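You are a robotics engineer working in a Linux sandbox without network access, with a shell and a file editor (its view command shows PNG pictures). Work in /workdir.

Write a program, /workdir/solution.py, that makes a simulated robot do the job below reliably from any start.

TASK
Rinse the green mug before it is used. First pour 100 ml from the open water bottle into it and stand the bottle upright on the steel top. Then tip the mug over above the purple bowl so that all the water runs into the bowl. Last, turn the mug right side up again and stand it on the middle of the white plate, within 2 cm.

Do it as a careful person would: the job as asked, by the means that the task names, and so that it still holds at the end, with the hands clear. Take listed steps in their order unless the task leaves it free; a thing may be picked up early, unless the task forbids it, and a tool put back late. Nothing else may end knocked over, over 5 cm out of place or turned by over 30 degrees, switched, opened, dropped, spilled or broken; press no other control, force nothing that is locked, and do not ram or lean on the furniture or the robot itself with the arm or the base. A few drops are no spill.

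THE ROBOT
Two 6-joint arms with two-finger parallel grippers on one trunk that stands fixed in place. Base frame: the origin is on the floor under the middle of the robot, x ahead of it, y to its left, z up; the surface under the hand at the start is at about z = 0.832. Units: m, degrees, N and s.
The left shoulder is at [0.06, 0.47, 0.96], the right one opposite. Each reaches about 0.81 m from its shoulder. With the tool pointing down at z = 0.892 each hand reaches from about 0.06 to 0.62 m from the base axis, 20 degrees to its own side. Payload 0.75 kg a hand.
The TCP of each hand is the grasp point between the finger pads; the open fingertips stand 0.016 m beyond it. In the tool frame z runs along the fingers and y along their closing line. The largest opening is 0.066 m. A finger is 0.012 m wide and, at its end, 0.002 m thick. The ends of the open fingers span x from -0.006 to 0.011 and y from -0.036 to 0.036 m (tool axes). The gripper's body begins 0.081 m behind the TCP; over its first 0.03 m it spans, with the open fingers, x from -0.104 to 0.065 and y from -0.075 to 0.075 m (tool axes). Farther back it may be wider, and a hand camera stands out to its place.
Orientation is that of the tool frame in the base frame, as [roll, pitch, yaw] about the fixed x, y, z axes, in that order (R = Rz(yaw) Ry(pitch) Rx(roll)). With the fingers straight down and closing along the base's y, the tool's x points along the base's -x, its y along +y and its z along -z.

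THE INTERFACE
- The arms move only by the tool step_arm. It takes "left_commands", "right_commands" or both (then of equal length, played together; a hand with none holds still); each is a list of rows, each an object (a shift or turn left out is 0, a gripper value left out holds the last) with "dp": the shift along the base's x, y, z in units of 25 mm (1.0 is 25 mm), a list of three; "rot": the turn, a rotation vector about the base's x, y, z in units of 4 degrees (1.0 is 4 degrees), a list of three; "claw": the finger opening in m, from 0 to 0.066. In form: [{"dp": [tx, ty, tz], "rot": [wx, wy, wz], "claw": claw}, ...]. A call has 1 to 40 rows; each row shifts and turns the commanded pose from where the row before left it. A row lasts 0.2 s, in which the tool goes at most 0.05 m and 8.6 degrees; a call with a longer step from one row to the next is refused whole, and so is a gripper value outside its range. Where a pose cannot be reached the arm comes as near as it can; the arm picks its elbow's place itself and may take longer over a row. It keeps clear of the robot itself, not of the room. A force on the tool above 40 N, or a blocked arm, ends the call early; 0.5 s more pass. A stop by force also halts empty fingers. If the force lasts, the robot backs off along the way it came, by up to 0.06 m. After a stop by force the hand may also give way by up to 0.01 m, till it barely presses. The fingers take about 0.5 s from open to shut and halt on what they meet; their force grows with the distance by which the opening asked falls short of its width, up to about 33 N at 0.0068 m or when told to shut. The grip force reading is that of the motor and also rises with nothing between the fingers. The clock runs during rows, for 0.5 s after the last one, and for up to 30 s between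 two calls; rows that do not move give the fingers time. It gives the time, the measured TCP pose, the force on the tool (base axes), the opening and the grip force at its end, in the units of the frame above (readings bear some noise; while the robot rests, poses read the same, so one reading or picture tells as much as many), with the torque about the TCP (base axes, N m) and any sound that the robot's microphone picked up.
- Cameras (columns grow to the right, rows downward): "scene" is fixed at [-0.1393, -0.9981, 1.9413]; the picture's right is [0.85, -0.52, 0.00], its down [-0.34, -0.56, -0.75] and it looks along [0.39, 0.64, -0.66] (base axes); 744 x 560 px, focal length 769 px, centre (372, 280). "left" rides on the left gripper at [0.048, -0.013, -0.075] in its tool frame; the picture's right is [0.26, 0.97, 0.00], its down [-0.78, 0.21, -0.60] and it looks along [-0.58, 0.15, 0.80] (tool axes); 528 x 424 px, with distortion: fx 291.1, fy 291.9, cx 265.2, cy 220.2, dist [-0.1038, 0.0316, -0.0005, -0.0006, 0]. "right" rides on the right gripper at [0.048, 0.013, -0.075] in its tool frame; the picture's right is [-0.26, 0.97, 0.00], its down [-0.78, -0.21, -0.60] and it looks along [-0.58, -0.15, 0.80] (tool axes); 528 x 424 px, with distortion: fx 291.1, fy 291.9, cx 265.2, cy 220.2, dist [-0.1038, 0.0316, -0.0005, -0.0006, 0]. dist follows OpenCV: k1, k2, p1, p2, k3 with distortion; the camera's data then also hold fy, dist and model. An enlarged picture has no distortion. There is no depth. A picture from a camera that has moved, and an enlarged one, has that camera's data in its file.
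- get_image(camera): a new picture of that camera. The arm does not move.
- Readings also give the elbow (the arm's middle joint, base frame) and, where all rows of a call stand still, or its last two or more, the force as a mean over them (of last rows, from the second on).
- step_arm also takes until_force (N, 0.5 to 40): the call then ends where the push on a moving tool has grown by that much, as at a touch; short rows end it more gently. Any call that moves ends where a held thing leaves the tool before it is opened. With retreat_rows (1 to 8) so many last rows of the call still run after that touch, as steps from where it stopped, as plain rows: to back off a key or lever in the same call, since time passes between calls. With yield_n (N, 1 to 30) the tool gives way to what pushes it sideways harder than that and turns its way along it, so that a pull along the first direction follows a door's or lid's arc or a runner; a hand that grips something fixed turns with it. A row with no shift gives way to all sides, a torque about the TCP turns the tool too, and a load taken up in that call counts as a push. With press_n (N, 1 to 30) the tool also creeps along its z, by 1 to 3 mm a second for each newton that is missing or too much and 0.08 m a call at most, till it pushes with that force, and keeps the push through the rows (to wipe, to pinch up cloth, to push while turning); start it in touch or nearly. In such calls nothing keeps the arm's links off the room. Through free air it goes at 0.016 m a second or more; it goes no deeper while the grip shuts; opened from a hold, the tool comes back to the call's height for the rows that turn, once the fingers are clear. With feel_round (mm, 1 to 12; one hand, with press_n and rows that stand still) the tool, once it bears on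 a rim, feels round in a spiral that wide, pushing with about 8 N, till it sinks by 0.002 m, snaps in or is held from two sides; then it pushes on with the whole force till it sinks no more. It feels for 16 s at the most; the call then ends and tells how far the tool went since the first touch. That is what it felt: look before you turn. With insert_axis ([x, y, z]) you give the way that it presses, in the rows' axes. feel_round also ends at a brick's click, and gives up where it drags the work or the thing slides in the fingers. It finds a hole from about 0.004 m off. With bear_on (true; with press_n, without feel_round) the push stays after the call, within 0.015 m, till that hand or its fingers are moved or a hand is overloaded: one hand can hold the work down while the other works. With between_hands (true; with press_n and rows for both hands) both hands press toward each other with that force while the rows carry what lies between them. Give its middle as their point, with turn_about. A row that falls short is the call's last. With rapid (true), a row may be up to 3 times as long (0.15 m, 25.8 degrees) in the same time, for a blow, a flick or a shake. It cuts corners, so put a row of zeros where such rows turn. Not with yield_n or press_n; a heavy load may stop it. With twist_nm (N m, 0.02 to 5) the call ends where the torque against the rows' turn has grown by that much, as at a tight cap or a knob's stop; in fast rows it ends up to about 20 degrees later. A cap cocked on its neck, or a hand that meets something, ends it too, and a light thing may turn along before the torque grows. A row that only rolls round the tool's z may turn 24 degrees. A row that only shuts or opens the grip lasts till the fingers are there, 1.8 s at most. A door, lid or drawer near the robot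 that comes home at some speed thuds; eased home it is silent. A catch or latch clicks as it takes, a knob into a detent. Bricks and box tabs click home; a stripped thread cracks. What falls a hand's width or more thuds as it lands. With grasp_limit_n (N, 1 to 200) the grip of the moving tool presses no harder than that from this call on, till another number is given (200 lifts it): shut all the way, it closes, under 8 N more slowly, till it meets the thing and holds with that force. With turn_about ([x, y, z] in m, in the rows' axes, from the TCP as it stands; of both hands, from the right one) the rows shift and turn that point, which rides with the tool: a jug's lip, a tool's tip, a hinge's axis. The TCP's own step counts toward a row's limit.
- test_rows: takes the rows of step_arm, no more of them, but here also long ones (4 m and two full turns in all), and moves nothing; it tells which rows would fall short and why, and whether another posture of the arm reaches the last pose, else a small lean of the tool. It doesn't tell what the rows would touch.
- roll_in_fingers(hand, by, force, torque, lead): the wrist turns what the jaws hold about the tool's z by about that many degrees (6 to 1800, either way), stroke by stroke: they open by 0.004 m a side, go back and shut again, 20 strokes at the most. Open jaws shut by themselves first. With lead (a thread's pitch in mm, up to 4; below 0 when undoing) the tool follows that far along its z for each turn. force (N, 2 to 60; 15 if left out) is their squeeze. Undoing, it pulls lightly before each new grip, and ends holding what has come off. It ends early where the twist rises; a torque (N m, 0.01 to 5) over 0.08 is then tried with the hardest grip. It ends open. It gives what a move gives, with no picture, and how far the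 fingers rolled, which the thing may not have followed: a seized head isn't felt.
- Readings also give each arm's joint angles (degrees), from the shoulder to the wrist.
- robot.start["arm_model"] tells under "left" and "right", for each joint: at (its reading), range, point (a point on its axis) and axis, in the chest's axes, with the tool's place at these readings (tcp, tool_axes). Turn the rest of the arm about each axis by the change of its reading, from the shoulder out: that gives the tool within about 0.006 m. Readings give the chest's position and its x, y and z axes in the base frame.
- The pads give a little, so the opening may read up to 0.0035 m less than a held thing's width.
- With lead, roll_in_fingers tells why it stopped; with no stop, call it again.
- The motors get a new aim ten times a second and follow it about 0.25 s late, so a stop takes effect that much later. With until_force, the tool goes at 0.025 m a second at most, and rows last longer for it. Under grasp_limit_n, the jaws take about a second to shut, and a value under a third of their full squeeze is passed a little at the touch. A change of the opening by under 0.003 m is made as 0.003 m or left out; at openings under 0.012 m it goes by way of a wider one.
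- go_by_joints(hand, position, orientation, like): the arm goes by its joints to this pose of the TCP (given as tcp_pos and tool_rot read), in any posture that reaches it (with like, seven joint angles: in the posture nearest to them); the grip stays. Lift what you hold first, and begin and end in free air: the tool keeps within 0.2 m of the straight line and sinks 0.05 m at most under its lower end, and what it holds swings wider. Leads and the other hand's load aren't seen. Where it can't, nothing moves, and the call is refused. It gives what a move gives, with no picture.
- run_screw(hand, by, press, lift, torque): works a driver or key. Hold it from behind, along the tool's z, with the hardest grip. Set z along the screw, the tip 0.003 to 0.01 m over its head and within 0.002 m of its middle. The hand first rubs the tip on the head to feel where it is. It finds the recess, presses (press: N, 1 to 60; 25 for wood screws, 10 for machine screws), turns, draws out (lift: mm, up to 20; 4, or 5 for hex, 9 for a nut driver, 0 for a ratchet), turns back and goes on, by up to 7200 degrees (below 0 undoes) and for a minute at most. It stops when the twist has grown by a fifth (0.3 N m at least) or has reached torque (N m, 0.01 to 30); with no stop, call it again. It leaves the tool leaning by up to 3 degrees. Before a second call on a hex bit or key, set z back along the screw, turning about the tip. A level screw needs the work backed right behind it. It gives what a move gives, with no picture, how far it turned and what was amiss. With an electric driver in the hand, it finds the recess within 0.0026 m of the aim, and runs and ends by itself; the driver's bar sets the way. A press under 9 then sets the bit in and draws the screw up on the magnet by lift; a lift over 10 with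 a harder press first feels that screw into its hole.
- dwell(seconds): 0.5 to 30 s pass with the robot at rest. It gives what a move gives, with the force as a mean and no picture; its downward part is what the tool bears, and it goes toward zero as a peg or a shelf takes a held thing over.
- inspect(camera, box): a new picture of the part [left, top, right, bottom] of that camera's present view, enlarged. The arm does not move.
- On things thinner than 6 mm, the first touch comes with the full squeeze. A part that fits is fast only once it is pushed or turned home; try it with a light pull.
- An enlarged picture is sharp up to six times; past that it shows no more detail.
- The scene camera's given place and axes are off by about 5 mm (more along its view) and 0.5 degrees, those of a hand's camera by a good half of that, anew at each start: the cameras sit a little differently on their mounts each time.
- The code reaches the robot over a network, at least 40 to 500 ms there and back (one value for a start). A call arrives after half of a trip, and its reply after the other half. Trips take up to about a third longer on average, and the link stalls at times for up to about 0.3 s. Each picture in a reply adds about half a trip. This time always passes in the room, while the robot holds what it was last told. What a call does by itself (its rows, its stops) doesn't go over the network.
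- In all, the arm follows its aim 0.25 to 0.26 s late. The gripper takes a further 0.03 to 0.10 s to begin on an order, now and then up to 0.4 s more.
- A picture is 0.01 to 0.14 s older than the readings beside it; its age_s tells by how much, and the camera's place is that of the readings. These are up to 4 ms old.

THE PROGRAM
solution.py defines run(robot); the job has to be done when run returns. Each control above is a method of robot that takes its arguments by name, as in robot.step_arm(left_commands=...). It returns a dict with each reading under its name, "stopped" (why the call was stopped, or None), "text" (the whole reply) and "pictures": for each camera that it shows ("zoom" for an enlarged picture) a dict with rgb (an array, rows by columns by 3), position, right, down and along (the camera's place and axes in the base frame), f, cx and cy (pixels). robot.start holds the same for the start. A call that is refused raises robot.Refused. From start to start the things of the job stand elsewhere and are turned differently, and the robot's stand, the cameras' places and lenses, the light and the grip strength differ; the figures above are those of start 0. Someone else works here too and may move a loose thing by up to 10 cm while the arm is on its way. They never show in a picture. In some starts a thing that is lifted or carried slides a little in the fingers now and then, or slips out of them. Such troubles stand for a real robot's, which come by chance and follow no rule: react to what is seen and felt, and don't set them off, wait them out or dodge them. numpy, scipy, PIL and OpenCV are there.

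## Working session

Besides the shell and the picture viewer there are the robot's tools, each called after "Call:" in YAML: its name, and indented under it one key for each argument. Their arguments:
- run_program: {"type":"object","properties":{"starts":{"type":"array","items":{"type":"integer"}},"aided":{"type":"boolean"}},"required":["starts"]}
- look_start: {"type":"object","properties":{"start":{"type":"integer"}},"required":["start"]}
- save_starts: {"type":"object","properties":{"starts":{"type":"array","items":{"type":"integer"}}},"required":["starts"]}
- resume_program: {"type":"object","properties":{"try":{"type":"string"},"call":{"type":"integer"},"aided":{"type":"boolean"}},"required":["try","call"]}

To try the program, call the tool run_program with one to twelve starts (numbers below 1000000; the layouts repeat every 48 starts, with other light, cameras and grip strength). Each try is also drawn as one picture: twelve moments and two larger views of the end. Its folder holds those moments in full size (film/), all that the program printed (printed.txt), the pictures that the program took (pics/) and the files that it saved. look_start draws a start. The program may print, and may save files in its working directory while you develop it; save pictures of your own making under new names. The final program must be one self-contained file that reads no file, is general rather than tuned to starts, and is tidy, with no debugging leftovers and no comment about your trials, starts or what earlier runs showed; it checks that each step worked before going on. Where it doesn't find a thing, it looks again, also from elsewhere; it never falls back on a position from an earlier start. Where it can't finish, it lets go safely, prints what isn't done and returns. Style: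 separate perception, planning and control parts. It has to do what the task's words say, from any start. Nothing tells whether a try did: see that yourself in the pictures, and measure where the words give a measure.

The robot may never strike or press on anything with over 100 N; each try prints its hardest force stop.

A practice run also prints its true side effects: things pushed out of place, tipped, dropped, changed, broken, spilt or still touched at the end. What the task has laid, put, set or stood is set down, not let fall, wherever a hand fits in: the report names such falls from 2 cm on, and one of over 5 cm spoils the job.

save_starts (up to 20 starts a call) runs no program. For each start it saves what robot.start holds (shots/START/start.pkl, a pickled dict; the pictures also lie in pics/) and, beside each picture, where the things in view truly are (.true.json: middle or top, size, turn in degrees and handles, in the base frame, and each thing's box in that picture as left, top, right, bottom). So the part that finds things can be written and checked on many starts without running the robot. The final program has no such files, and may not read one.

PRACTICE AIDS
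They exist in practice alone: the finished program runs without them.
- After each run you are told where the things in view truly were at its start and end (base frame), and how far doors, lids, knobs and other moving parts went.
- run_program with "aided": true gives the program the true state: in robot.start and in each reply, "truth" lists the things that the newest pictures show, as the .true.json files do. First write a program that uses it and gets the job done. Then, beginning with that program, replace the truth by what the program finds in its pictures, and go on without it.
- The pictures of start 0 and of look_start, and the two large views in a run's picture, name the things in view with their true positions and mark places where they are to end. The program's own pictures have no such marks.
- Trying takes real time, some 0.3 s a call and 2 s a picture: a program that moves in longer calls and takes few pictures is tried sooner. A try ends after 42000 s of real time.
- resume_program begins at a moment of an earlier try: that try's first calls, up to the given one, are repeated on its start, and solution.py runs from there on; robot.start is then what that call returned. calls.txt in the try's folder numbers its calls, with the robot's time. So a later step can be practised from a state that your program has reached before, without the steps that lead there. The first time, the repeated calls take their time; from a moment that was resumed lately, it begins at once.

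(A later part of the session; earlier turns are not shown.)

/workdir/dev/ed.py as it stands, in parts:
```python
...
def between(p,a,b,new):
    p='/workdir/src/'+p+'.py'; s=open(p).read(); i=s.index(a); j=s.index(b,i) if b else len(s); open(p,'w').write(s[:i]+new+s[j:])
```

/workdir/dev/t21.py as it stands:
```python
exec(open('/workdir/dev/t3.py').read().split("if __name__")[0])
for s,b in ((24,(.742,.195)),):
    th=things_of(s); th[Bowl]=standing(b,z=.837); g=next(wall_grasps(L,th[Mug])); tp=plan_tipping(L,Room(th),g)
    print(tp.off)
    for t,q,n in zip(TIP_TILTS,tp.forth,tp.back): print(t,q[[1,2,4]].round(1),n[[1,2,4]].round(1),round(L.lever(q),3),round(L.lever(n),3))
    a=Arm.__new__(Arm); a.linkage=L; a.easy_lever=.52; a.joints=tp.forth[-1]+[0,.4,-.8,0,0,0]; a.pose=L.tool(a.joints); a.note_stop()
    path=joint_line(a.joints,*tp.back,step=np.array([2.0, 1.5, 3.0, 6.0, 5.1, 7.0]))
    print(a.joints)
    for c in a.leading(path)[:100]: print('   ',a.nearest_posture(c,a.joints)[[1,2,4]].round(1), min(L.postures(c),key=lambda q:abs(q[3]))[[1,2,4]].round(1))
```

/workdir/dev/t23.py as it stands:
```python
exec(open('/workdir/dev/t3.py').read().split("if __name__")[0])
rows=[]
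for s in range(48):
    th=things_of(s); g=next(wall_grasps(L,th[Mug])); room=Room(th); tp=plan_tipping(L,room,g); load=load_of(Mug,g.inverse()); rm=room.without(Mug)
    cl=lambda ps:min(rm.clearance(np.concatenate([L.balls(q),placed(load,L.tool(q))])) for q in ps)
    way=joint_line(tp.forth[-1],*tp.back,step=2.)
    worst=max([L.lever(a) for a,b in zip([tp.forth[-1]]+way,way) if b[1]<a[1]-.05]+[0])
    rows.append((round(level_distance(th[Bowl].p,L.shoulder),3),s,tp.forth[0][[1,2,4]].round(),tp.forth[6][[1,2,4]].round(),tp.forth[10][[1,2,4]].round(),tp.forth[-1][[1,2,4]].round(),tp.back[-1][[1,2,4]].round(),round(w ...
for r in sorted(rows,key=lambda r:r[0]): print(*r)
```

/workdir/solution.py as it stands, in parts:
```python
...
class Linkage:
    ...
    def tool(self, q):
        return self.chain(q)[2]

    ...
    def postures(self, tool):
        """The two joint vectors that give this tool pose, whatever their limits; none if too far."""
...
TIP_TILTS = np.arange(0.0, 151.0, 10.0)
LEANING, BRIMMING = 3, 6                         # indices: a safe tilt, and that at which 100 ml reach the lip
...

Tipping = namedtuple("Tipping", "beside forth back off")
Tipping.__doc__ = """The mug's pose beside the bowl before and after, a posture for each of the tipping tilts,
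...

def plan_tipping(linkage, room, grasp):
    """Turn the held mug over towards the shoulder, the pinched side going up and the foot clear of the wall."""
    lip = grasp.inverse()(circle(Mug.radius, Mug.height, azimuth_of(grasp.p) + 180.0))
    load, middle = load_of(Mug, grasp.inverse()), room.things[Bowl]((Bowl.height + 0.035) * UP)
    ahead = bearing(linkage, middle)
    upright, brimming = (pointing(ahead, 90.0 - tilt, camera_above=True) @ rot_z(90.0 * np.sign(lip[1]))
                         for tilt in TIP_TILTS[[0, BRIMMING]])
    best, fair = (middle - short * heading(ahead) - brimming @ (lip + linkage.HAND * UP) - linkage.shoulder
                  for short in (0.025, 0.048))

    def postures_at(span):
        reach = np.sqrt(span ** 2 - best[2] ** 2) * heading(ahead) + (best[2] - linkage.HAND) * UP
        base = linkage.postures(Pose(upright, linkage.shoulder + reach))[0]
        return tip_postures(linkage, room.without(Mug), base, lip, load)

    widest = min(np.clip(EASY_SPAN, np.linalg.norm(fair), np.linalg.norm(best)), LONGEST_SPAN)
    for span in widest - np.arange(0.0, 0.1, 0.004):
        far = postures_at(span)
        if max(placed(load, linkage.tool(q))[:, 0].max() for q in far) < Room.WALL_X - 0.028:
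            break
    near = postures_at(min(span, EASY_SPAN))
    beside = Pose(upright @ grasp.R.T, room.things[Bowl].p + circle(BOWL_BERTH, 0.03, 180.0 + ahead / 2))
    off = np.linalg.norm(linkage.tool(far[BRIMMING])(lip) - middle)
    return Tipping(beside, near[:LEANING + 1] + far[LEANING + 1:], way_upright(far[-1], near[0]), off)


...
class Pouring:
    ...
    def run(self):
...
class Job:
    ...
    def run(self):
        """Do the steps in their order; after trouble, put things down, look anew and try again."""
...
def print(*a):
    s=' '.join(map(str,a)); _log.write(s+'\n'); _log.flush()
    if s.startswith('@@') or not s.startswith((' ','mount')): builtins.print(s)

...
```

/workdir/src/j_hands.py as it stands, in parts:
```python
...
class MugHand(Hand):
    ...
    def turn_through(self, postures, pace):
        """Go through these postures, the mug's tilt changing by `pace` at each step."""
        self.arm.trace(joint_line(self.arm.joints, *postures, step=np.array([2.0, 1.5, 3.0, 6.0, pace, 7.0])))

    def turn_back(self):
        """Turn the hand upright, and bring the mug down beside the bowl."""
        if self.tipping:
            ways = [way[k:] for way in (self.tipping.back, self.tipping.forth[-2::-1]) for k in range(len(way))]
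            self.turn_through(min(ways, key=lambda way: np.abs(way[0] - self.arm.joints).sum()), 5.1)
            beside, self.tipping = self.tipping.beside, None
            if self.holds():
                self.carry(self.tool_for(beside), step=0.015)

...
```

```bash
cd /workdir; cat > /tmp/e4.py <<'E'
import sys; sys.path.insert(0,'dev'); from ed import *
between('g_plan','Tipping = namedtuple','def plan_tipping','''Tipping = namedtuple("Tipping", "beside postures off")
Tipping.__doc__ = """The mug's pose beside the bowl before and after, a posture for each of the tipping tilts,
and how far from the bowl's middle the water starts to run."""


''')
sub('g_plan','''far[LEANING + 1:], way_upright(far[-1], near[0]), off)
''','''far[LEANING + 1:], off)


def way_upright(linkage, start, tipping):
    """Postures that turn the hand back from `start`. Once the mug is drained the shoulder rises first,
    the elbow going along, while the hand points up and so has little leverage."""
    def pointing_up(shoulder, elbow):
        return np.array([start[0], shoulder, elbow, start[3], max(8.0 - shoulder - elbow, -98.0), start[5]])

    tilt, upright = 180.0 - linkage.tool(start).tilt, tipping.postures[0]
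    if tilt < 100.0:
        return tipping.postures[np.argmin(np.abs(TIP_TILTS[:LEANING + 1] - tilt))::-1]
    low = pointing_up(start[1] + 0.5, max(start[2], 60.0))
    high = pointing_up(upright[1], min(upright[2], low[2] - 0.45 * (low[1] - upright[1])))
    return [low, high, upright]
''')
sub('j_hands','''            ways = [way[k:] for way in (self.tipping.back, self.tipping.forth[-2::-1]) for k in range(len(way))]
            self.turn_through(min(ways, key=lambda way: np.abs(way[0] - self.arm.joints).sum()), 5.1)
''','''            self.turn_through(way_upright(self.linkage, self.arm.joints, self.tipping), 5.1)
''')
E
python3 /tmp/e4.py; sed -i 's/tipping\.forth/tipping.postures/g' src/j_hands.py; sed -i 's/tp\.forth/tp.postures/g' dev/t*.py; sed -i 's/\*tp\.back/*way_upright(L,tp.postures[-1],tp)/' dev/t23.py dev/t21.py; python3 dev/t23.py | awk 'NR%6==1 || NR>46'; grep -n "forth\|\.back" src/*.py; python3 dev/build.py --final; python3 dev/lint.py; awk 'length>120' solution.py; grep -n -B3 -A3 anchored runs/076_start961/log.txt | cut -c1-200
```

```text
2268 lines
undefined set()
once ['__matmul__', '__call__']
77-@@ tipped [ 0.3  0.6  0.2 -0.6 -0.8  0.3] ('err rad/tan/z', [-7.0, -27.0, 6.0], 148, 'lever', 0.599)
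78-  held [0.94, 0.95, 0.95, 0.02] 0.95 [1.3 0.1 2.1] [ 1.5 -1.2 -0.8]
79-@@ stop left stopped in row 4 (left hand):  [-20.5  15.5  -4.2] [ 36.  52.  53.   0. -75. -90.] 0.566 139.7
80:@@ anchored left [-0.5  3.6 -4.3  0.2  1.7 -0.3] (np.float64(0.015195992570511824), np.float64(1.0405232239954707))
81-    track mug carry 167 err [ 1. -1. -2.] tilt 4 2 at [0.432, 0.124, 0.929] w 0.0051
82-  sight scene plate 0 0.36 0.25 fit [ 0.2676 -0.0439  0.8244] 1.0 0.14 5.1
83-  sight scene plate 1 0.31 0.11 fit [ 0.1686 -0.0074  0.8048] 1.1 0.12 7.4
--
97-    track mug carry 182 err [ 5.  1. -4.] tilt 4 0 at [0.364, 0.038, 0.931] w 0.0051
98-  held [0.93, 0.93, 0.93, 0.93] 0.93 [0.1 0.4 1. ] [ 1.1 -0.1 -0.3]
99-    slide mug 1.1
100:@@ anchored left [-0.1 -2.1  3.4  1.  -3.3 -0.6] (np.float64(0.003177752894830605), np.float64(2.252731645581895))
101-    track mug carry 186 err [ 6.  2. -5.] tilt 4 1 at [0.342, 0.003, 0.929] w 0.0051
102-  held [0.96, 0.97, 0.97, 0.97] 0.97 [0.3 0.3 0.5] [ 0.6 -0.3 -0.8]
103-    slide mug 1.1
--
121-  sight right plate 0 0.7 0.82 fit [ 0.3029 -0.0575  0.841 ] 5.6 0.81 0.6
122-  sight right mug 0 0.68 0.79 fit [ 0.3133 -0.0546  0.8465] 3.6 0.76 1.5
123-  over plate [ 0.6  2.  -3.4]
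124:@@ anchored left [-0.3 -2.2  3.5  1.6 -2.4 -0.7] (np.float64(0.005871905598886792), np.float64(1.844664927854224))
125-  sight right plate 0 0.97 0.93 fit [ 0.3029 -0.0576  0.841 ] 5.5 0.92 0.6
126-  sight right mug 0 0.67 0.73 fit [ 0.3131 -0.0547  0.8451] 4.8 0.73 1.6
127-@@ off 10.3 drift rad/tan [-1.5  1.3 -2.6] axis [10.  3.  5.] -163
Traceback (most recent call last):
  File "/workdir/dev/t23.py", line 8, in <module>
    rows.append((round(level_distance(th[Bowl].p,L.shoulder),3),s,tp.postures[0][[1,2,4]].round(),tp.postures[6][[1,2,4]].round(),tp.postures[10][[1,2,4]].round(),tp.postures[-1][[1,2,4]].round(),tp.back[-1][[1,2,4]].round(),round(worst,3),round(cl(tp.postures[10:]),3),round(cl(way),3)))
                                                                                                                                                                                                    ^^^^^^^
AttributeError: 'Tipping' object has no attribute 'back'
```

```bash
cd /workdir; sed -i 's/tp.back\[-1\]\[\[1,2,4\]\].round(),//' dev/t23.py; python3 dev/t23.py | awk 'NR%6==1 || NR>46'; cat src/a_head.py src/c_view.py
```

```text
0.508 42 [ -6. 104.  82.] [ 10. 106.   4.] [ 11. 122. -53.] [  11.  122. -103.] 0.378 0.057 0.042
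0.656 34 [26. 58. 95.] [38. 60. 21.] [ 39.  76. -35.] [ 39.  76. -85.] 0.53 0.059 0.042
0.69 36 [31. 52. 98.] [43. 54. 24.] [ 43.  70. -32.] [ 43.  70. -82.] 0.545 0.049 0.044
0.7 29 [31. 52. 98.] [45. 50. 25.] [ 45.  66. -31.] [ 45.  66. -81.] 0.551 0.048 0.046
0.709 16 [31. 52. 98.] [48. 45. 28.] [ 48.  61. -28.] [ 48.  61. -78.] 0.56 0.05 0.049
0.721 10 [31. 52. 98.] [52. 37. 32.] [ 52.  53. -24.] [ 52.  53. -74.] 0.569 0.051 0.03
0.73 25 [31. 52. 98.] [52. 36. 32.] [ 52.  52. -24.] [ 52.  52. -74.] 0.569 0.047 0.033
0.734 35 [31. 52. 98.] [52. 36. 32.] [ 52.  52. -24.] [ 52.  52. -74.] 0.569 0.033 0.037
0.745 14 [31. 52. 98.] [52. 36. 32.] [ 52.  52. -24.] [ 52.  52. -74.] 0.569 0.04 0.045
0.747 24 [31. 52. 98.] [52. 36. 32.] [ 52.  52. -24.] [ 52.  52. -74.] 0.569 0.04 0.046
"""Rinse the green mug: pour 100 ml from the bottle into it, empty it into the purple
bowl and stand it on the middle of the white plate.

The file has four parts: geometry and models, perception, planning, and control.
Lengths are in metres and angles in degrees, in the robot's base frame.
"""
from collections import namedtuple
from copy import copy
from functools import cached_property, partial

import cv2
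import numpy as np
from scipy.spatial.transform import Rotation

# ======================================================================================
# Geometry and models
# ======================================================================================

UP = np.array([0.0, 0.0, 1.0])
TOP_Z = 0.832                                    # height of the steel top


def unit(v):
    return v / np.linalg.norm(v, axis=-1, keepdims=True)


def heading(azimuth):
    """Level unit vector(s) at this azimuth."""
    a = np.radians(azimuth)
    return np.stack([np.cos(a), np.sin(a), np.zeros_like(a)], axis=-1)


def azimuth_of(v):
    return float(np.degrees(np.arctan2(v[1], v[0])))


def wrap(angle):
    return (angle + 180.0) % 360.0 - 180.0


def level_distance(a, b):
    return float(np.hypot(a[0] - b[0], a[1] - b[1]))


def from_rotvec(vector):
    return cv2.Rodrigues(np.radians(np.asarray(vector, float)))[0]


def to_rotvec(matrix):
    return Rotation.from_matrix(matrix).as_rotvec(degrees=True)


def rot_y(angle):
    c, s = np.cos(np.radians(angle)), np.sin(np.radians(angle))
    return np.array([[c, 0.0, s], [0.0, 1.0, 0.0], [-s, 0.0, c]])


def rot_z(angle):
    c, s = np.cos(np.radians(angle)), np.sin(np.radians(angle))
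    return np.array([[c, -s, 0.0], [s, c, 0.0], [0.0, 0.0, 1.0]])


class Pose:
    """A rigid placement: rotation matrix R and position p."""

    def __init__(self, R=np.eye(3), p=(0.0, 0.0, 0.0)):
        self.R, self.p = np.asarray(R, float), np.asarray(p, float)

    def __matmul__(self, other):
        return Pose(self.R @ other.R, self.R @ other.p + self.p)

    def __call__(self, points):
        return np.asarray(points, float) @ self.R.T + self.p

    def inverse(self):
        return Pose(self.R.T, -self.R.T @ self.p)

    def shifted(self, shift):
        return Pose(self.R, self.p + shift)

    def turned(self, rotvec, pivot):
        turn = from_rotvec(rotvec)
        return Pose(turn @ self.R, pivot + turn @ (self.p - pivot))

    def toward(self, other, share):
        turn = from_rotvec(share * to_rotvec(other.R @ self.R.T))
        return Pose(turn @ self.R, self.p + share * (other.p - self.p))

    def gap(self, other):
        """Distance and angle to another pose."""
        return np.linalg.norm(other.p - self.p), np.linalg.norm(to_rotvec(other.R @ self.R.T))

    @property
    def axis(self):
        return self.R[:, 2]

    @property
    def tilt(self):
        return float(np.degrees(np.arccos(np.clip(self.R[2, 2], -1.0, 1.0))))

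    @property
    def yaw(self):
        return azimuth_of(self.R[:, 0])


def standing(place, yaw=0.0, z=TOP_Z):
    """Pose of a thing that stands upright; a thing's origin is the middle of its foot."""
    return Pose(rot_z(yaw), [place[0], place[1], z])


def circle(radius, height, angles):
    return radius * heading(np.asarray(angles, float)) + height * UP


def euler_of(R):
    """Roll, pitch and yaw, also where the tool's x is upright."""
    pitch = np.degrees(np.arctan2(-R[2, 0], np.hypot(R[0, 0], R[1, 0])))
    yaw = azimuth_of(R[:, 0])
    rest = (rot_z(yaw) @ rot_y(pitch)).T @ R
    return [float(np.degrees(np.arctan2(rest[2, 1], rest[1, 1]))), float(pitch), yaw]

# ======================================================================================
# Perception: pictures and edge fitting
# ======================================================================================

class View:
    """One picture with its camera, and the colour maps that the finders use."""

    def __init__(self, picture, correction=Pose(), hidden=()):
        self.rgb = np.asarray(picture["rgb"], np.float32)
        axes = np.column_stack([picture["right"], picture["down"], picture["along"]])
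        self.camera = correction @ Pose(Rotation.from_matrix(axes).as_matrix(), picture["position"])
        self.focal = np.array([picture["f"], picture.get("fy", picture["f"])], float)
        self.centre = np.array([picture["cx"], picture["cy"]], float)
        self.distortion = picture.get("dist")
        self.size = np.array(self.rgb.shape[1::-1])
        self.hidden = hidden                     # point sets whose hulls block the sight

    def project(self, points):
        local = (np.asarray(points, float) - self.camera.p) @ self.camera.R
        xy = local[..., :2] / np.maximum(local[..., 2:], 1e-3)
        if self.distortion is not None:
            k1, k2, p1, p2, _ = self.distortion
            x, y = xy[..., 0], xy[..., 1]
            r2 = np.minimum(x * x + y * y, 2.0)
            tangential = np.stack([2 * p1 * x * y + p2 * (r2 + 2 * x * x),
                                   2 * p2 * x * y + p1 * (r2 + 2 * y * y)], axis=-1)
            xy = xy * (1 + k1 * r2 + k2 * r2 * r2)[..., None] + np.clip(tangential, -0.01, 0.01)
        return self.centre + self.focal * xy

    def pixels_per_metre(self, point):
        return self.focal[0] / max((point - self.camera.p) @ self.camera.axis, 0.02)

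    def sample(self, image, uv):
        """Values of a map at picture places of any array shape."""
        flat = np.clip(uv, -10, 2000).reshape(-1, 2).astype(np.float32) - 0.5
        padded = np.pad(flat, ((0, -len(flat) % 512), (0, 0))).reshape(-1, 512, 2)
        values = cv2.remap(image, padded, None, cv2.INTER_LINEAR, borderMode=cv2.BORDER_REPLICATE)
        return values.reshape(-1, *image.shape[2:])[:len(flat)].reshape(*uv.shape[:-1], *image.shape[2:])

    def shows(self, uv):
        return self.sample(self.free, uv) > 0.5

    @cached_property
    def free(self):
        """1 where the picture shows the room, 0 at its border and behind the robot."""
        free = np.zeros(self.rgb.shape[:2], np.float32)
        free[2:-2, 2:-2] = 1.0
        for points in self.hidden:
            ahead = points[(points - self.camera.p) @ self.camera.axis > 0.005]
            if len(ahead) >= 3:
                hull = cv2.convexHull(np.clip(self.project(ahead), -9000, 9000).astype(np.int32))
                cv2.fillConvexPoly(free, hull, 0.0)
        return free

    @cached_property
    def smooth(self):
        return cv2.GaussianBlur(self.rgb, (0, 0), 0.8)

    @cached_property
    def log(self):
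        return np.log(self.smooth + 10.0)

    @cached_property
    def light(self):
        return self.log.mean(axis=2)

    @cached_property
    def dark(self):
        return -self.light

    @cached_property
    def pale(self):
        return self.mixed(self.smooth, 0.5, 0.0, 0.5)

    @cached_property
    def green(self):
        return self.mixed(self.log, -0.5, 1.0, -0.5)

    @cached_property
    def greenish(self):
        return np.minimum(self.green, 0.16)

    @cached_property
    def green_nearby(self):
        return cv2.dilate(self.green, cv2.getStructuringElement(cv2.MORPH_ELLIPSE, (9, 9)))

    @cached_property
    def green_paint(self):
        return self.mixed(self.smooth, -0.5, 1.0, -0.5)

    @cached_property
    def blue(self):
        return self.mixed(self.log, -1.0, 0.0, 1.0)

    @cached_property
    def purple(self):
        bluer, redder = self.mixed(self.log, 0.0, -1.0, 1.0), self.mixed(self.log, 2.0, -2.0, 0.0)
        return np.clip(np.minimum(bluer, redder), -0.1, 0.35)

    @cached_property
    def yellow(self):
        return np.minimum(self.mixed(self.log, 0.0, 1.0, -1.0), self.mixed(self.log, 1.0, 0.0, -1.0))

    @cached_property
    def yellow_paint(self):
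        return np.minimum(self.mixed(self.smooth, 0.0, 1.0, -1.0), self.mixed(self.smooth, 1.0, 0.0, -1.0))

    @staticmethod
    def mixed(image, *weights):
        return image @ np.array(weights, np.float32)


Edge = namedtuple("Edge", "points outward image strength in_sight", defaults=[True])
Edge.__doc__ = """Model points on an edge, points just outside it, the map in which the value falls
on the way out, the fall that counts as a full edge, and which of the points can be seen."""

Fit = namedtuple("Fit", "value support spread")
Fit.__doc__ = """A fitted value, the share of the expected edge that was found on it, and the
standard deviations of the fitted parameters."""


def edge_offsets(view, edge, reach):
    """For each point of an edge: its place, the normal, the offset to the best fall, its weight."""
    uv = view.project(edge.points)
    along = np.gradient(uv, axis=0)
    normal = unit(np.stack([along[:, 1], -along[:, 0]], axis=1) + 1e-9)
    normal *= np.where(np.sum(normal * (view.project(edge.outward) - uv), axis=1) < 0, -1.0, 1.0)[:, None]
    steps = np.arange(-np.ceil(reach) - 2, np.ceil(reach) + 2.1, 0.5)
    profile = view.sample(edge.image, uv[:, None] + steps[:, None] * normal[:, None])
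    fall = (profile[:, :-6] - profile[:, 6:]) / edge.strength
    steps = steps[3:-3]
    merit = (np.minimum(fall, 1.0) + 0.2 * fall) * (1 - 0.3 * (steps / steps[-1]) ** 2)
    best = np.argmax(merit[:, 1:-1], axis=1) + 1
    before, peak, after = (fall[np.arange(len(uv)), best + k] for k in (-1, 0, 1))
    offset = steps[best] + 0.5 * np.clip(0.5 * (before - after) / np.minimum(before - 2 * peak + after, -1e-6), -1, 1)
    seen = view.shows(uv) & view.shows(uv + offset[:, None] * normal) & edge.in_sight
    return uv, normal, offset, np.clip(1.5 * peak - 0.5, 0.0, 1.0) * seen, seen


def fit_edges(view, edges_at, start, sigma, reaches, noise=0.6):
    """Adjust parameters until the edges `edges_at(parameters)` lie on those of the picture.

    `sigma` tells how far each parameter may be from `start`, `reaches` how many pixels are
    searched in each round.
    """
    start, sigma = np.asarray(start, float), np.asarray(sigma, float)
    x = start.copy()

    def places(parameters):
        return view.project(np.concatenate([edge.points for edge in edges_at(parameters)]))

    for reach in reaches:
        found = [edge_offsets(view, edge, reach) for edge in edges_at(x)]
        uv, normal, offset, weight, seen = (np.concatenate(part) for part in zip(*found))
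        jacobian = np.stack([np.sum((places(x + 0.01 * step) - uv) * normal, axis=1) / 0.01
                             for step in np.diag(sigma)], axis=1)
        change = np.zeros(len(x))
        for width in np.geomspace(max(reach, 1.5), max(0.25 * reach, 1.2), 6):
            trust = weight / (1 + ((offset - jacobian @ change) / width) ** 2) ** 2 / (4 * noise ** 2)
            information = jacobian.T @ (jacobian * trust[:, None]) + np.eye(len(x))
            change = np.linalg.solve(information, jacobian.T @ (trust * offset) - (x - start) / sigma)
        x = x + change * sigma
    on_edge = weight * (np.abs(offset - jacobian @ change) < 3 * noise)
    support = on_edge.sum() / max(seen.sum(), 0.35 * len(seen))
    return Fit(x, float(support), sigma * np.sqrt(np.diag(np.linalg.inv(information))))
```

```bash
cd /workdir; cat src/d_shapes.py src/e_find.py
```

```text
# ======================================================================================
# Perception: what the things look like
# ======================================================================================

Contrast = namedtuple("Contrast", "inner outer image strength")
Contrast.__doc__ = """Pairs of points, with x towards the camera, between which a map falls by about
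`strength`; without outer points the fall is taken to the picture's median. A thing has a set of
contrasts for each way it can look; they tell roughly where it is, and its edges tell exactly."""


def round_edge(pose, radius, height, angles, image, strength, outward=(0.001, 0.0)):
    return Edge(pose(circle(radius, height, angles)),
                pose(circle(radius + outward[0], height + outward[1], angles)), image, strength)


class Shape:
    lean = 0.7                                   # how far it may be tilted from the pose at which it is sought


class Mug(Shape):
    """Green mug with a white inside; its handle lies along its x."""
    name, radius, height, grid, view_radius = "mug", 0.039, 0.095, (0.005, 0.005, 0.015), 0.062
    least_support = 0.55
    foot_radius = 0.037
    white_rim = (0.0376, 0.0935)                 # radius and height at which white turns green
    handle = np.array([[0.045, 0, 0.079], [0.052, 0, 0.0805], [0.059, 0, 0.079], [0.065, 0, 0.074],
                       [0.069, 0, 0.067], [0.071, 0, 0.058]])       # upper part of its middle line
    middle = 0.009                               # from the axis, halfway to the middle of body and handle
    inner_radii, floor_height = (0.034, 0.0355), 0.0065        # inside, at the foot and at the rim

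    @classmethod
    def inner_radius(cls, height):
        return np.interp(height, [0.0, cls.height], cls.inner_radii)

    @classmethod
    def millilitres(cls, level):
        return 1e6 * np.pi * cls.inner_radius(level / 2) ** 2 * max(level - cls.floor_height, 0.0)

    @classmethod
    def contrasts(cls):
        front, around = np.linspace(-75, 75, 9), np.arange(0.0, 360.0, 30.0)
        wall = np.concatenate([circle(0.0388, height, front) for height in (0.09, 0.075)])
        flanks = np.array([[0.0, side, height] for height in (0.05, 0.065, 0.08) for side in (-1, 1)])
        from_aside = [Contrast(wall, None, "green", 0.4),
                      Contrast(wall, circle(0.026, 0.095, np.tile(front, 2)), "green", 0.4),
                      Contrast(flanks * [1, 0.033, 1] + [0.02, 0, 0], flanks * [1, 0.049, 1], "green", 0.3),
                      Contrast(circle(0.032, 0.095, around), circle(0.039, 0.085, 0 * around), "pale", 40.0)]
        from_above = [Contrast(circle(0.0385, 0.093, around), circle(radius, 0.093, around), "green_nearby", 0.15)
                      for radius in (0.028, 0.05)]
        return [from_aside, from_above]

    @classmethod
    def flanks(cls, view, pose):
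        eye = pose.inverse()(view.camera.p)
        flare = (cls.radius - cls.foot_radius) / cls.height
        heights = np.linspace(0.012, 0.088, 20)[:, None]
        grazing = (cls.foot_radius + eye[2] * flare) / np.hypot(eye[0], eye[1])
        for side in (-1, 1):
            angle = azimuth_of(eye) + side * np.degrees(np.arccos(min(grazing, 1.0)))
            wall = (cls.foot_radius + flare * heights) * heading(angle) + heights * UP
            yield Edge(pose(wall), pose(wall + 0.001 * heading(angle)), view.green_paint, 10.0, grazing < 0.6)

    @classmethod
    def edges(cls, view, pose):
        return [round_edge(pose, *cls.white_rim, np.arange(0.0, 360.0, 4.0), view.pale, 30.0), *cls.flanks(view, pose)]


class MugBody(Mug):
    """The mug known by its green outside alone, for when a hand hides and shades its mouth."""
    view_radius, least_support, lean = 0.1, 0.45, 4.0
    radius, foot_radius, white_rim = 0.0395, 0.0375, (0.0381, 0.0935)      # from afar, blur widens the green

    @classmethod
    def contrasts(cls):
        front = np.linspace(-60, 60, 9)
        foot = Contrast(circle(0.037, 0.014, front), circle(0.043, -0.008, front), "green", 0.3)
        return [[*super().contrasts()[0][:3], foot]]

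    @classmethod
    def edges(cls, view, pose):
        near = azimuth_of(pose.inverse()(view.camera.p)) + np.linspace(-75, 75, 30)
        return [round_edge(pose, *cls.white_rim, near, view.green, 0.2, (-0.001, 0.0)),
                round_edge(pose, cls.foot_radius - 0.001, 0.001, near, view.green_paint, 10.0), *cls.flanks(view, pose)]


class HeldMug(Mug):
    """The mug as the hand that holds it sees it, in the tool frame: the rim in front of the fingers."""

    @classmethod
    def edges(cls, view, pose):
        near = azimuth_of(pose.inverse()(view.camera.p)) + np.linspace(-80, 80, 120)
        rim = round_edge(pose, *cls.white_rim, near, view.greenish, 0.08, (-0.001, 0.0))
        return [rim._replace(in_sight=rim.points[:, 0] > 0.012)]


class Bowl(Shape):
    name, radius, height, grid, view_radius = "bowl", 0.108, 0.095, (0.008, 0.008, 0.015), 0.135
    least_support = 0.45

    @classmethod
    def contrasts(cls):
        far, near = np.linspace(80, 280, 16), np.linspace(-60, 60, 6)
        return [[Contrast(circle(0.098, 0.095, far), circle(0.118, 0.095, far), "purple", 0.3),
                 Contrast(circle(0.085, 0.095, near), None, "purple", 0.3)]]

    @classmethod
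    def edges(cls, view, pose):
        """The rim, wherever the outer wall does not show beside it."""
        eye, around = pose.inverse()(view.camera.p) - cls.height * UP, np.arange(0.0, 360.0, 3.0)
        rim = round_edge(pose, cls.radius, cls.height - 0.002, around, view.purple, 0.2)
        return [rim._replace(in_sight=heading(around) @ eye - cls.radius < 0.4 * eye[2])]


class Plate(Shape):
    name, radius, height, grid, view_radius = "plate", 0.134, 0.025, (0.008, 0.008, 0.015), 0.16
    least_support = 0.38
    well_height = 0.0075

    @classmethod
    def contrasts(cls):
        around = np.arange(0.0, 360.0, 15.0)
        return [[Contrast(circle(0.125, 0.024, around), circle(0.143, 0.025, around), "light", 0.3),
                 Contrast(circle(0.08, 0.012, around[::2]), None, "light", 0.3)]]

    @classmethod
    def edges(cls, view, pose):
        blue = view.smooth[..., 2].copy()
        return [round_edge(pose, cls.radius, cls.height - 0.002, np.arange(0.0, 360.0, 3.0), blue, 25.0)]


class Lid(Shape):
    name, radius, height, grid = "lid", 0.016, 0.013, 0.004

    @classmethod
    def contrasts(cls):
        around = np.arange(0.0, 360.0, 45.0)
        return [[Contrast(circle(0.003, 0.013, around), None, "yellow", 0.8),
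                 Contrast(circle(0.011, 0.013, around), circle(0.028, 0.008, around), "yellow", 0.8)]]


class Bottle(Shape):
    """Clear bottle, known by the yellow ring round its neck."""
    name, radius, height, grid, view_radius = "bottle", 0.032, 0.213, (0.003, 0.003, 0.015), 0.045
    least_support = 0.55
    ring_radius, ring_heights = 0.0155, (0.1972, 0.2008)
    ring = 0.199 * UP
    mouth_radius = 0.012

    @classmethod
    def contrasts(cls):
        near = np.linspace(-120, 120, 12)
        ring = circle(0.0145, 0.199, near)
        return [[Contrast(ring, None, "yellow", 0.5),
                 Contrast(ring, circle(0.022, 0.193, near), "yellow", 0.4),
                 Contrast(ring, circle(0.004, 0.207, near), "yellow", 0.4)]]

    @classmethod
    def edges(cls, view, pose):
        eye = pose.inverse()(view.camera.p) - cls.ring
        towards, distance = azimuth_of(eye), np.hypot(eye[0], eye[1])
        low, high = cls.ring_heights
        steep, near, far = bool(eye[2] > 0.55 * distance), np.linspace(-62, 62, 18), np.linspace(92, 130, 8)
        from_above = [round_edge(pose, cls.ring_radius, height, towards + angles, view.yellow_paint, 25.0)
                      for height, angles in ((low, np.linspace(-88, 88, 30)), (high, far), (high, -far))]
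        from_aside = [round_edge(pose, cls.ring_radius, height, towards + near, view.yellow, 0.3, (0.0, way))
                      for height, way in ((low, -0.001), (high, 0.001))]
        for side in (-1, 1):
            outward = heading(towards + side * np.degrees(np.arccos(min(cls.ring_radius / distance, 1.0))))
            end = cls.ring_radius * outward + np.linspace(low + 0.001, high - 0.0006, 14)[:, None] * UP
            from_aside.append(Edge(pose(end), pose(end + 0.001 * outward), view.yellow, 0.3))
        return ([edge._replace(in_sight=steep) for edge in from_above]
                + [edge._replace(in_sight=not steep) for edge in from_aside])


# ======================================================================================
# Perception: finding things
# ======================================================================================

def lattice(low, high, step):
    axes = [np.arange(a, b + 1e-9, c) for a, b, c in zip(low, high, np.broadcast_to(step, 3))]
    return np.stack(np.meshgrid(*axes, indexing="ij"), axis=-1).reshape(-1, 3)


def contrast_scores(view, contrasts, places, R, stride=1):
    """For each place, how well all of these contrasts show in the picture (1 at best)."""
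    towards = (view.camera.p - places) @ R
    towards = unit(towards * [1, 1, 0] + 1e-9)
    frames = np.stack([towards, np.cross(UP, towards), np.broadcast_to(UP, towards.shape)], axis=1) @ R.T
    scores = []
    for contrast in contrasts:
        image = getattr(view, contrast.image)
        inner = view.project(places[:, None] + contrast.inner[::stride] @ frames)
        shown, outside = view.shows(inner), np.median(image[::4, ::4])
        if contrast.outer is not None:
            outer = view.project(places[:, None] + contrast.outer[::stride] @ frames)
            shown, outside = shown & view.shows(outer), view.sample(image, outer)
        fall = (view.sample(image, inner) - outside) / contrast.strength
        merit = 0.9 * np.clip(fall, -1, 1) + 0.033 * np.clip(fall, -3, 3)
        scores.append(np.sum(merit * shown, axis=1) / np.maximum(shown.sum(axis=1), 0.7 * shown.shape[1]))
    return np.exp(np.mean(np.log(np.maximum(scores, 0.01)), axis=0))


def candidates(view, shape, places, R=np.eye(3), count=8, least=0.25):
    """The likeliest distinct poses of a thing among these places, best first."""
    uv = view.project(places + R[:, 2] * shape.height)
    margin = 0.3 * view.size * (shape.radius > 0.1)
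    places = places[np.all((uv > -margin) & (uv < view.size + margin), axis=1)]
    if len(places) == 0:
        return []
    looks = shape.contrasts()
    rough = [contrast_scores(view, look, places, R, stride=3) for look in looks]
    places = np.concatenate([places[np.argsort(-scores)[:1200]] for scores in rough])
    scores, found = np.max([contrast_scores(view, look, places, R) for look in looks], axis=0), []
    while len(found) < count and scores.max() > least:
        best = places[np.argmax(scores)]
        found.append(Pose(R, best))
        found[-1].score = scores.max()  #DBG
        scores = np.where(np.linalg.norm(places - best, axis=1) < 0.05, 0.0, scores)
    return found


def refine(view, shape, pose, shift, turn, pivot=None):
    """Fit a thing's pose to its edges. `shift` and `turn` are the leeway along and about its axes."""
    pivot = pose(shape.height * UP) if pivot is None else pivot

    def pose_at(x):
        return pose.turned(pose.R @ x[3:], pivot).shifted(pose.R @ x[:3])

    def edges_at(x):
        return shape.edges(view, pose_at(x))

    scale = view.pixels_per_metre(pose(shape.height * UP))
    widest = np.clip(1.6 * shape.grid[0] * scale, 4.0, 60.0)
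    sigma = [*np.broadcast_to(shift, 3), *(turn if np.ndim(turn) else (turn, turn, 6.0))]
    fit = fit_edges(view, edges_at, np.zeros(6), sigma, np.geomspace(widest, 3.0, 5), noise=max(0.6, 0.00025 * scale))
    return Fit(pose_at(fit.value), fit.support, fit.spread)


def refine_in_depth(view, shape, pose, shift, turn):
    """The same, begun nearer and farther as well unless the first fit is beyond doubt."""
    best, sight = refine(view, shape, pose, shift, turn), unit(pose(shape.height * UP) - view.camera.p)
    if best.support < 0.85:
        fits = [refine(view, shape, pose.shifted(depth * sight), shift, turn) for depth in (-0.04, -0.02, 0.02, 0.04)]
        best = max(best, *fits, key=lambda fit: fit.support)
    return best


def at_height(view, shape, pose, z):
    """The pose slid along the line of sight until the thing's foot is at this height."""
    ray = pose(shape.height * UP) - view.camera.p
    return pose.shifted(ray * (z - pose.p[2]) / ray[2])


FINGER_CORNERS = np.array([[0.0157, 0.0124, -0.015], [0.0094, 0.0002, 0.0148],     # outward of the pad's face
                           [-0.0007, 0.0, 0.0147], [-0.0074, 0.0, -0.020]])


def finger_hulls(width):
    """Points in the tool frame whose hulls cover what the two fingers hide."""
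    outline = np.array([[0.0125, -0.002, 0.018], [-0.003, -0.002, 0.018], [0.0125, 0.004, 0.018], [0.029, 0.030, -0.05],
                        [0.021, -0.002, -0.03], [-0.016, -0.002, -0.05], [-0.016, 0.03, -0.05]])
    return [(outline + [0, width / 2, 0]) * [1, side, 1] for side in (-1, 1)]


# What a held mug hides: its body, and room for the handle.
MUG_HULLS = [np.concatenate([circle(0.0415, height, np.arange(0.0, 360.0, 15.0)) for height in (0.0, Mug.height)]),
             lattice([0.035, -0.025, 0.015], [0.081, 0.025, 0.09], [0.046, 0.05, 0.075])]


def mount_error(view, width):
    """How far a hand's camera sits from its given place, judged by the fingers in its picture.

    `view` is in the tool frame.
    """
    def edges_at(error):
        edges = []
        for side in (-1, 1):
            corners = (FINGER_CORNERS + [0, width / 2, 0]) * [1, side, 1] - error
            for a, b, shares, outward in ((1, 0, np.linspace(0.12, 1, 16), [0, 0, 1]),
                                          (1, 2, np.linspace(0.2, 0.8, 5), [0, -side, 0]),
                                          (2, 3, np.linspace(0.1, 1, 16), [0, -side, 0])):
                line = corners[a] + shares[:, None] * (corners[b] - corners[a])
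                edges.append(Edge(line, line + 0.002 * np.array(outward), view.dark, 0.35))
        return edges

    fit = fit_edges(view, edges_at, np.zeros(3), [0.0025] * 3, (20, 12, 6, 3), noise=0.8)
    print("mount", fit.value * 1e3, fit.support)  #DBG
    return fit.value if fit.support > 0.5 else np.zeros(3)


def handle_yaw(view, mug):
    """The mug's pose turned so that its x lies along the handle, seen from above; or None."""
    turns = np.arange(0.0, 360.0, 2.0)
    line = Mug.handle[1:5]

    def greenness(side):
        points = np.stack([mug((line + [0, side, 0]) @ rot_z(turn).T) for turn in turns])
        uv = view.project(points)
        return np.where(view.shows(uv), np.clip(view.sample(view.green, uv) / 0.4, 0.0, 1.3), 0.0).mean(axis=1)

    scores = (greenness(-0.003) + greenness(0.003) - greenness(-0.012) - greenness(0.012)) / 2
    print("    handle score", scores.max().round(2))  #DBG
    return Pose(mug.R @ rot_z(turns[np.argmax(scores)]), mug.p) if scores.max() > 0.35 else None


def bottle_from_aside(view, expected, reach):
    """Where the bottle stands, by the bearing and the width of its ring in an undistorted picture
    taken from about the ring's height; or None."""
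    yellow = (view.yellow > np.median(view.yellow) + 0.4).astype(np.uint8)
    _, labels, stats, _ = cv2.connectedComponentsWithStats(cv2.morphologyEx(yellow, cv2.MORPH_OPEN, np.ones((3, 3))))
    ahead = azimuth_of(expected.p - view.camera.p)
    for label in 1 + np.argsort(-stats[1:, cv2.CC_STAT_AREA])[:6]:
        pixels = np.argwhere(labels == label)[:, ::-1] + 0.5
        rays = np.column_stack([(pixels - view.centre) / view.focal, np.ones(len(pixels))])
        rays = rays @ view.camera.R.T @ rot_z(ahead)
        right, left = np.percentile(np.degrees(np.arctan2(rays[:, 1], rays[:, 0])), [0.2, 99.8])
        distance = Bottle.ring_radius / np.sin(np.radians(max(left - right, 0.5) / 2))
        rise = np.median(rays[:, 2] / np.hypot(rays[:, 0], rays[:, 1])) * (distance - 0.8 * Bottle.ring_radius)
        guess = Pose(p=view.camera.p + distance * heading(ahead + (left + right) / 2) + rise * UP - Bottle.ring)
        if np.linalg.norm(guess.p - expected.p) < reach + 0.03:
            fit = refine(view, Bottle, guess, 0.01, 4.0)
            print("  aside", guess.p, fit.value(Bottle.ring) - Bottle.ring, round(fit.support, 2))  #DBG
            place = fit.value(Bottle.ring) - Bottle.ring
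            if fit.support > 0.42 and np.linalg.norm(place - expected.p) < reach:
                return Pose(p=place)
    return None


def levelled(pose, pivot):
    """The pose of a standing thing, its seeming tilt taken for an error in the hand's orientation."""
    upright = pose.turned(np.degrees(np.cross(pose.axis, UP)), pivot)
    return standing(upright.p, upright.yaw, upright.p[2])


def gripped_mug(view, in_hand):
    """How the mug shows when it has just been gripped; `view` is in the tool frame."""
    return refine(view, HeldMug, in_hand, (0.0015, 0.0015, 0.003), 2.0, pivot=np.zeros(3)).value


def mug_slide(view, gripped):
    """The motion, in the tool frame, that the mug has made between the pads since it showed so; or None."""
    guesses = [gripped.shifted(-slide * gripped.axis) for slide in (0.0, 0.01, 0.022, 0.038)]
    fits = [refine(view, HeldMug, guess, (0.0007, 0.0007, 0.03), 2.0, pivot=np.zeros(3)) for guess in guesses]
    best = max(fits, key=lambda fit: fit.support - 3.0 * fit.value.gap(gripped)[0])
    print("  held", [round(f.support, 2) for f in fits], round(best.support, 2), to_rotvec(best.value.R @ gripped.R.T).round(1), (1e3 * (best.value.p - gripped.p)).round(1))  #DBG
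    draw(view, HeldMug.edges(view, best.value), "held")  #DBG
    return best.value @ gripped.inverse() if best.support > 0.3 else None


LABEL_HEIGHTS = np.arange(0.040, 0.122, 0.0005)


def label_pattern(view, bottle):
    """The level edges of the green print on a bottle at this pose, unrolled; a row for each height."""
    near = azimuth_of(bottle.inverse()(view.camera.p)) + np.linspace(-48.0, 48.0, 64)
    uv = view.project(bottle(np.stack([circle(Bottle.radius, height, near) for height in LABEL_HEIGHTS])))
    edges = np.gradient(cv2.GaussianBlur(view.sample(view.green, uv), (0, 0), 1.5), axis=0) * view.shows(uv)
    return np.tanh(edges / 0.03)


def label_drop(first, now):
    """How far the pattern `now` lies below the pattern `first`; or None if they do not match."""
    def correlation(a, b):
        return cv2.matchTemplate(np.pad(a, ((8, 90), (8, 8))).astype(np.float32), b.astype(np.float32), cv2.TM_CCORR)

    ones = np.ones_like(first)
    energy = correlation(first ** 2, ones) * correlation(ones, now ** 2)
    match = correlation(first, now) / np.sqrt(np.maximum(energy, 1.0))
    row = np.argmax(match.max(axis=1))
    print("  label", (row - 8) / 2, round(float(match.max()), 2), round(float(match[abs(np.arange(99) - row) > 6].max()), 2))  #DBG
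    return (row - 8) * (LABEL_HEIGHTS[1] - LABEL_HEIGHTS[0]) if match.max() > 0.35 else None


class WaterGauge:
    """Finds the water's edge on the mug's far wall, where a blue tint ends that a first picture lacks."""
    HEIGHTS = np.arange(-0.002, 0.075, 0.00025)

    def __init__(self, view, mug):
        far = azimuth_of(mug.inverse()(view.camera.p)) + np.linspace(140.0, 220.0, 60)
        self.wall = mug(np.stack([circle(Mug.inner_radius(height), height, far) for height in self.HEIGHTS]))
        self.first = self.tint(view)

    def tint(self, view):
        return view.sample(view.blue, view.project(self.wall))

    def millilitres(self, view):
        """What the mug holds, or None if no new edge shows."""
        profile = np.median(self.tint(view) - self.first, axis=1)
        means = np.convolve(profile, np.full(12, 1 / 12), "valid")          # over 3 mm
        below, above = means[:-20], means[20:]                              # 2 mm are left between
        best = int(np.argmax(below - above))
        step = below[best] - above[best]
        shares = np.clip((profile[best + 8:best + 24] - above[best]) / max(step, 1e-6), 0.0, 1.0)
        level = np.interp(best + 7.5 + shares.sum(), np.arange(len(profile)), self.HEIGHTS)
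        self.step, self.level = step, level  #DBG
        return Mug.millilitres(level) if step > 0.035 and level > Mug.floor_height - 0.002 else None
```

Call:
run_program:
  starts: [30,31,33,34,35]

```text
start 30: the program ran to its end; ended at 285 s after 325 calls; force stops 0; side effects: none; picture: runs/077_start30/film.png
truly, at the start (base frame, m): sparkling water bottle middle [0.36, -0.153, 0.938], turned -18.0 degrees; mug middle [0.375, 0.367, 0.879], turned -90.0 degrees; steel draining top top [0.54, 0.09, 0.832], turned -90.0 degrees; purple mixing bowl middle [0.759, 0.317, 0.879], turned 99.0 degrees; dinner plate middle [0.436, 0.102, 0.844], turned -74.0 degrees; tap spout middle [0.733, -0.569, 1.132], turned to 0.0 degrees (shut 0.0, open -50.0)
truly, at the end (base frame, m): sparkling water bottle middle [0.366, -0.161, 0.938], turned -29.0 degrees; mug middle [0.424, 0.098, 0.886], turned -154.0 degrees; steel draining top top [0.54, 0.09, 0.832], turned -90.0 degrees; purple mixing bowl middle [0.759, 0.317, 0.879], turned 99.0 degrees; dinner plate middle [0.436, 0.102, 0.844], turned -74.0 degrees; tap spout middle [0.733, -0.569, 1.132], turned to 0.0 degrees (shut 0.0, open -50.0)
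truly, parts that move: tap spout turns from 0 (shut) to -50 (open) degrees: 0 at the start, 0 to 0 on the way, 0 at the end
The mug holds 100 ml.
The job is done.

start 31: the program ran to its end; ended at 428 s after 388 calls; force stops 0; side effects: none; picture: runs/077_start31/film.png
truly, at the start (base frame, m): sparkling water bottle middle [0.346, -0.215, 0.938], turned 25.0 degrees; mug middle [0.332, 0.376, 0.879], turned -90.0 degrees; steel draining top top [0.59, 0.04, 0.832], turned -90.0 degrees; purple mixing bowl middle [0.561, 0.345, 0.879], turned 95.0 degrees; dinner plate middle [0.385, 0.056, 0.844], turned -89.0 degrees
truly, at the end (base frame, m): sparkling water bottle middle [0.34, -0.223, 0.938], turned 40.0 degrees; mug middle [0.379, 0.051, 0.886], turned -120.0 degrees; steel draining top top [0.59, 0.04, 0.832], turned -90.0 degrees; purple mixing bowl middle [0.561, 0.345, 0.879], turned 95.0 degrees; dinner plate middle [0.385, 0.056, 0.844], turned -89.0 degrees
The mug holds 100 ml.
Trouble while trying to stand the mug on the plate: the mug stands 18 mm off the plate's middle
The job is done.

start 33: the program ran to its end; ended at 438 s after 343 calls; force stops 0; side effects: none; picture: runs/077_start33/film.png
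truly, at the start (base frame, m): sparkling water bottle middle [0.424, -0.337, 0.938], turned 67.0 degrees; mug middle [0.352, 0.195, 0.879], turned -90.0 degrees; steel draining top top [0.59, -0.01, 0.832], turned -90.0 degrees; purple mixing bowl middle [0.739, 0.198, 0.879], turned 78.0 degrees; dinner plate middle [0.448, -0.03, 0.844], turned -90.0 degrees; lid middle [0.53, -0.25, 0.838], turned -90.0 degrees
truly, at the end (base frame, m): sparkling water bottle middle [0.424, -0.343, 0.938], turned 65.0 degrees; mug middle [0.447, -0.035, 0.886], turned -109.0 degrees; steel draining top top [0.59, -0.01, 0.832], turned -90.0 degrees; purple mixing bowl middle [0.739, 0.198, 0.879], turned 78.0 degrees; dinner plate middle [0.448, -0.03, 0.844], turned -90.0 degrees
The mug holds 98 ml.
Trouble while trying to stand the mug on the plate: the mug stands 15 mm off the plate's middle
The job is done.

start 34: the program ran to its end; ended at 293 s after 260 calls; force stops 0; side effects: none; picture: runs/077_start34/film.png
truly, at the start (base frame, m): sparkling water bottle middle [0.257, -0.242, 0.938], turned 100.0 degrees; mug middle [0.303, 0.21, 0.879], turned -90.0 degrees; steel draining top top [0.54, -0.01, 0.832], turned -90.0 degrees; purple mixing bowl middle [0.643, 0.169, 0.879], turned -102.0 degrees; dinner plate middle [0.318, -0.03, 0.844], turned -90.0 degrees; lid middle [0.48, -0.25, 0.838], turned -90.0 degrees
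truly, at the end (base frame, m): sparkling water bottle middle [0.255, -0.238, 0.938], turned 113.0 degrees; mug middle [0.318, -0.043, 0.886], turned -99.0 degrees; steel draining top top [0.54, -0.01, 0.832], turned -90.0 degrees; purple mixing bowl middle [0.643, 0.169, 0.879], turned -102.0 degrees; dinner plate middle [0.318, -0.03, 0.844], turned -90.0 degrees
Trouble while trying to pour 100 ml into the mug: the mug is not where it was
The mug holds 102 ml.
The job is done.

start 35: the program ran to its end; ended at 295 s after 302 calls; force stops 0; side effects: none; picture: runs/077_start35/film.png
truly, at the start (base frame, m): sparkling water bottle middle [0.463, -0.326, 0.938], turned -139.0 degrees; mug middle [0.422, 0.226, 0.879], turned -90.0 degrees; steel draining top top [0.54, -0.01, 0.832], turned -90.0 degrees; purple mixing bowl middle [0.762, 0.256, 0.879], turned -124.0 degrees; dinner plate middle [0.453, -0.03, 0.844], turned -90.0 degrees; lid middle [0.48, -0.25, 0.838], turned -90.0 degrees
truly, at the end (base frame, m): sparkling water bottle middle [0.458, -0.334, 0.938], turned -116.0 degrees; mug middle [0.449, -0.032, 0.886], turned -134.0 degrees; steel draining top top [0.54, -0.01, 0.832], turned -90.0 degrees; purple mixing bowl middle [0.762, 0.256, 0.879], turned -124.0 degrees; dinner plate middle [0.453, -0.03, 0.844], turned -90.0 degrees
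truly, parts that move: tap spout turns from 0 (shut) to -50 (open) degrees: 0 at the start, 0 to 0 on the way, 0 at the end
The mug holds 100 ml.
The job is done.
```

```bash
cd /workdir; rm -rf dev/src_077; cp -r src dev/src_077; cp solution.py dev/solution_077.py; cat > dev/off.py <<'E'
import sys,numpy as np
for a in sys.argv[1:]:
    s,x,y,t,px,py=map(float,a.split(',')); c=np.array([x-px,y-py]); h=np.array([np.cos(np.radians(t)),np.sin(np.radians(t))])
    print(int(s),'middle %.0f mm, axis %.0f mm'%(np.linalg.norm(c)*1e3,np.linalg.norm(c-.019*h)*1e3))
E
python3 dev/off.py 30,.424,.098,-154,.436,.102 31,.379,.051,-120,.385,.056 33,.447,-.035,-109,.448,-.03 34,.318,-.043,-99,.318,-.03 35,.449,-.032,-134,.453,-.03; ls runs/077_start31 runs/077_start31/film; ls runs/077_start31/pics | wc -l; grep -n dwell runs/077_start3*/calls.txt | cut -c1-120
```

```text
30 middle 13 mm, axis 7 mm
31 middle 8 mm, axis 12 mm
33 middle 5 mm, axis 14 mm
34 middle 13 mm, axis 6 mm
35 middle 4 mm, axis 15 mm
runs/077_start31:
calls.txt
film
film.png
pics
printed.txt
solution.py

runs/077_start31/film:
00_0s.png
01_23s.png
02_48s.png
03_88s.png
04_115s.png
05_178s.png
06_220s.png
07_297s.png
08_333s.png
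09_357s.png
10_380s.png
11_428s.png
402
runs/077_start30/calls.txt:189:189 126.0 s dwell
runs/077_start30/calls.txt:193:193 132.2 s dwell
runs/077_start30/calls.txt:268:268 219.1 s dwell
runs/077_start31/calls.txt:170:170 164.0 s dwell
runs/077_start31/calls.txt:174:174 171.7 s dwell
runs/077_start31/calls.txt:178:178 178.2 s dwell
runs/077_start31/calls.txt:182:182 184.8 s dwell
runs/077_start31/calls.txt:257:257 285.7 s dwell
runs/077_start33/calls.txt:111:111 131.2 s dwell
runs/077_start33/calls.txt:149:149 162.1 s dwell
runs/077_start33/calls.txt:153:153 169.2 s dwell
runs/077_start33/calls.txt:225:225 279.1 s dwell
runs/077_start34/calls.txt:130:130 120.5 s dwell
runs/077_start34/calls.txt:134:134 127.2 s dwell
runs/077_start34/calls.txt:200:200 221.3 s dwell
runs/077_start35/calls.txt:165:165 121.7 s dwell
runs/077_start35/calls.txt:169:169 128.2 s dwell
runs/077_start35/calls.txt:238:238 219.4 s dwell
```

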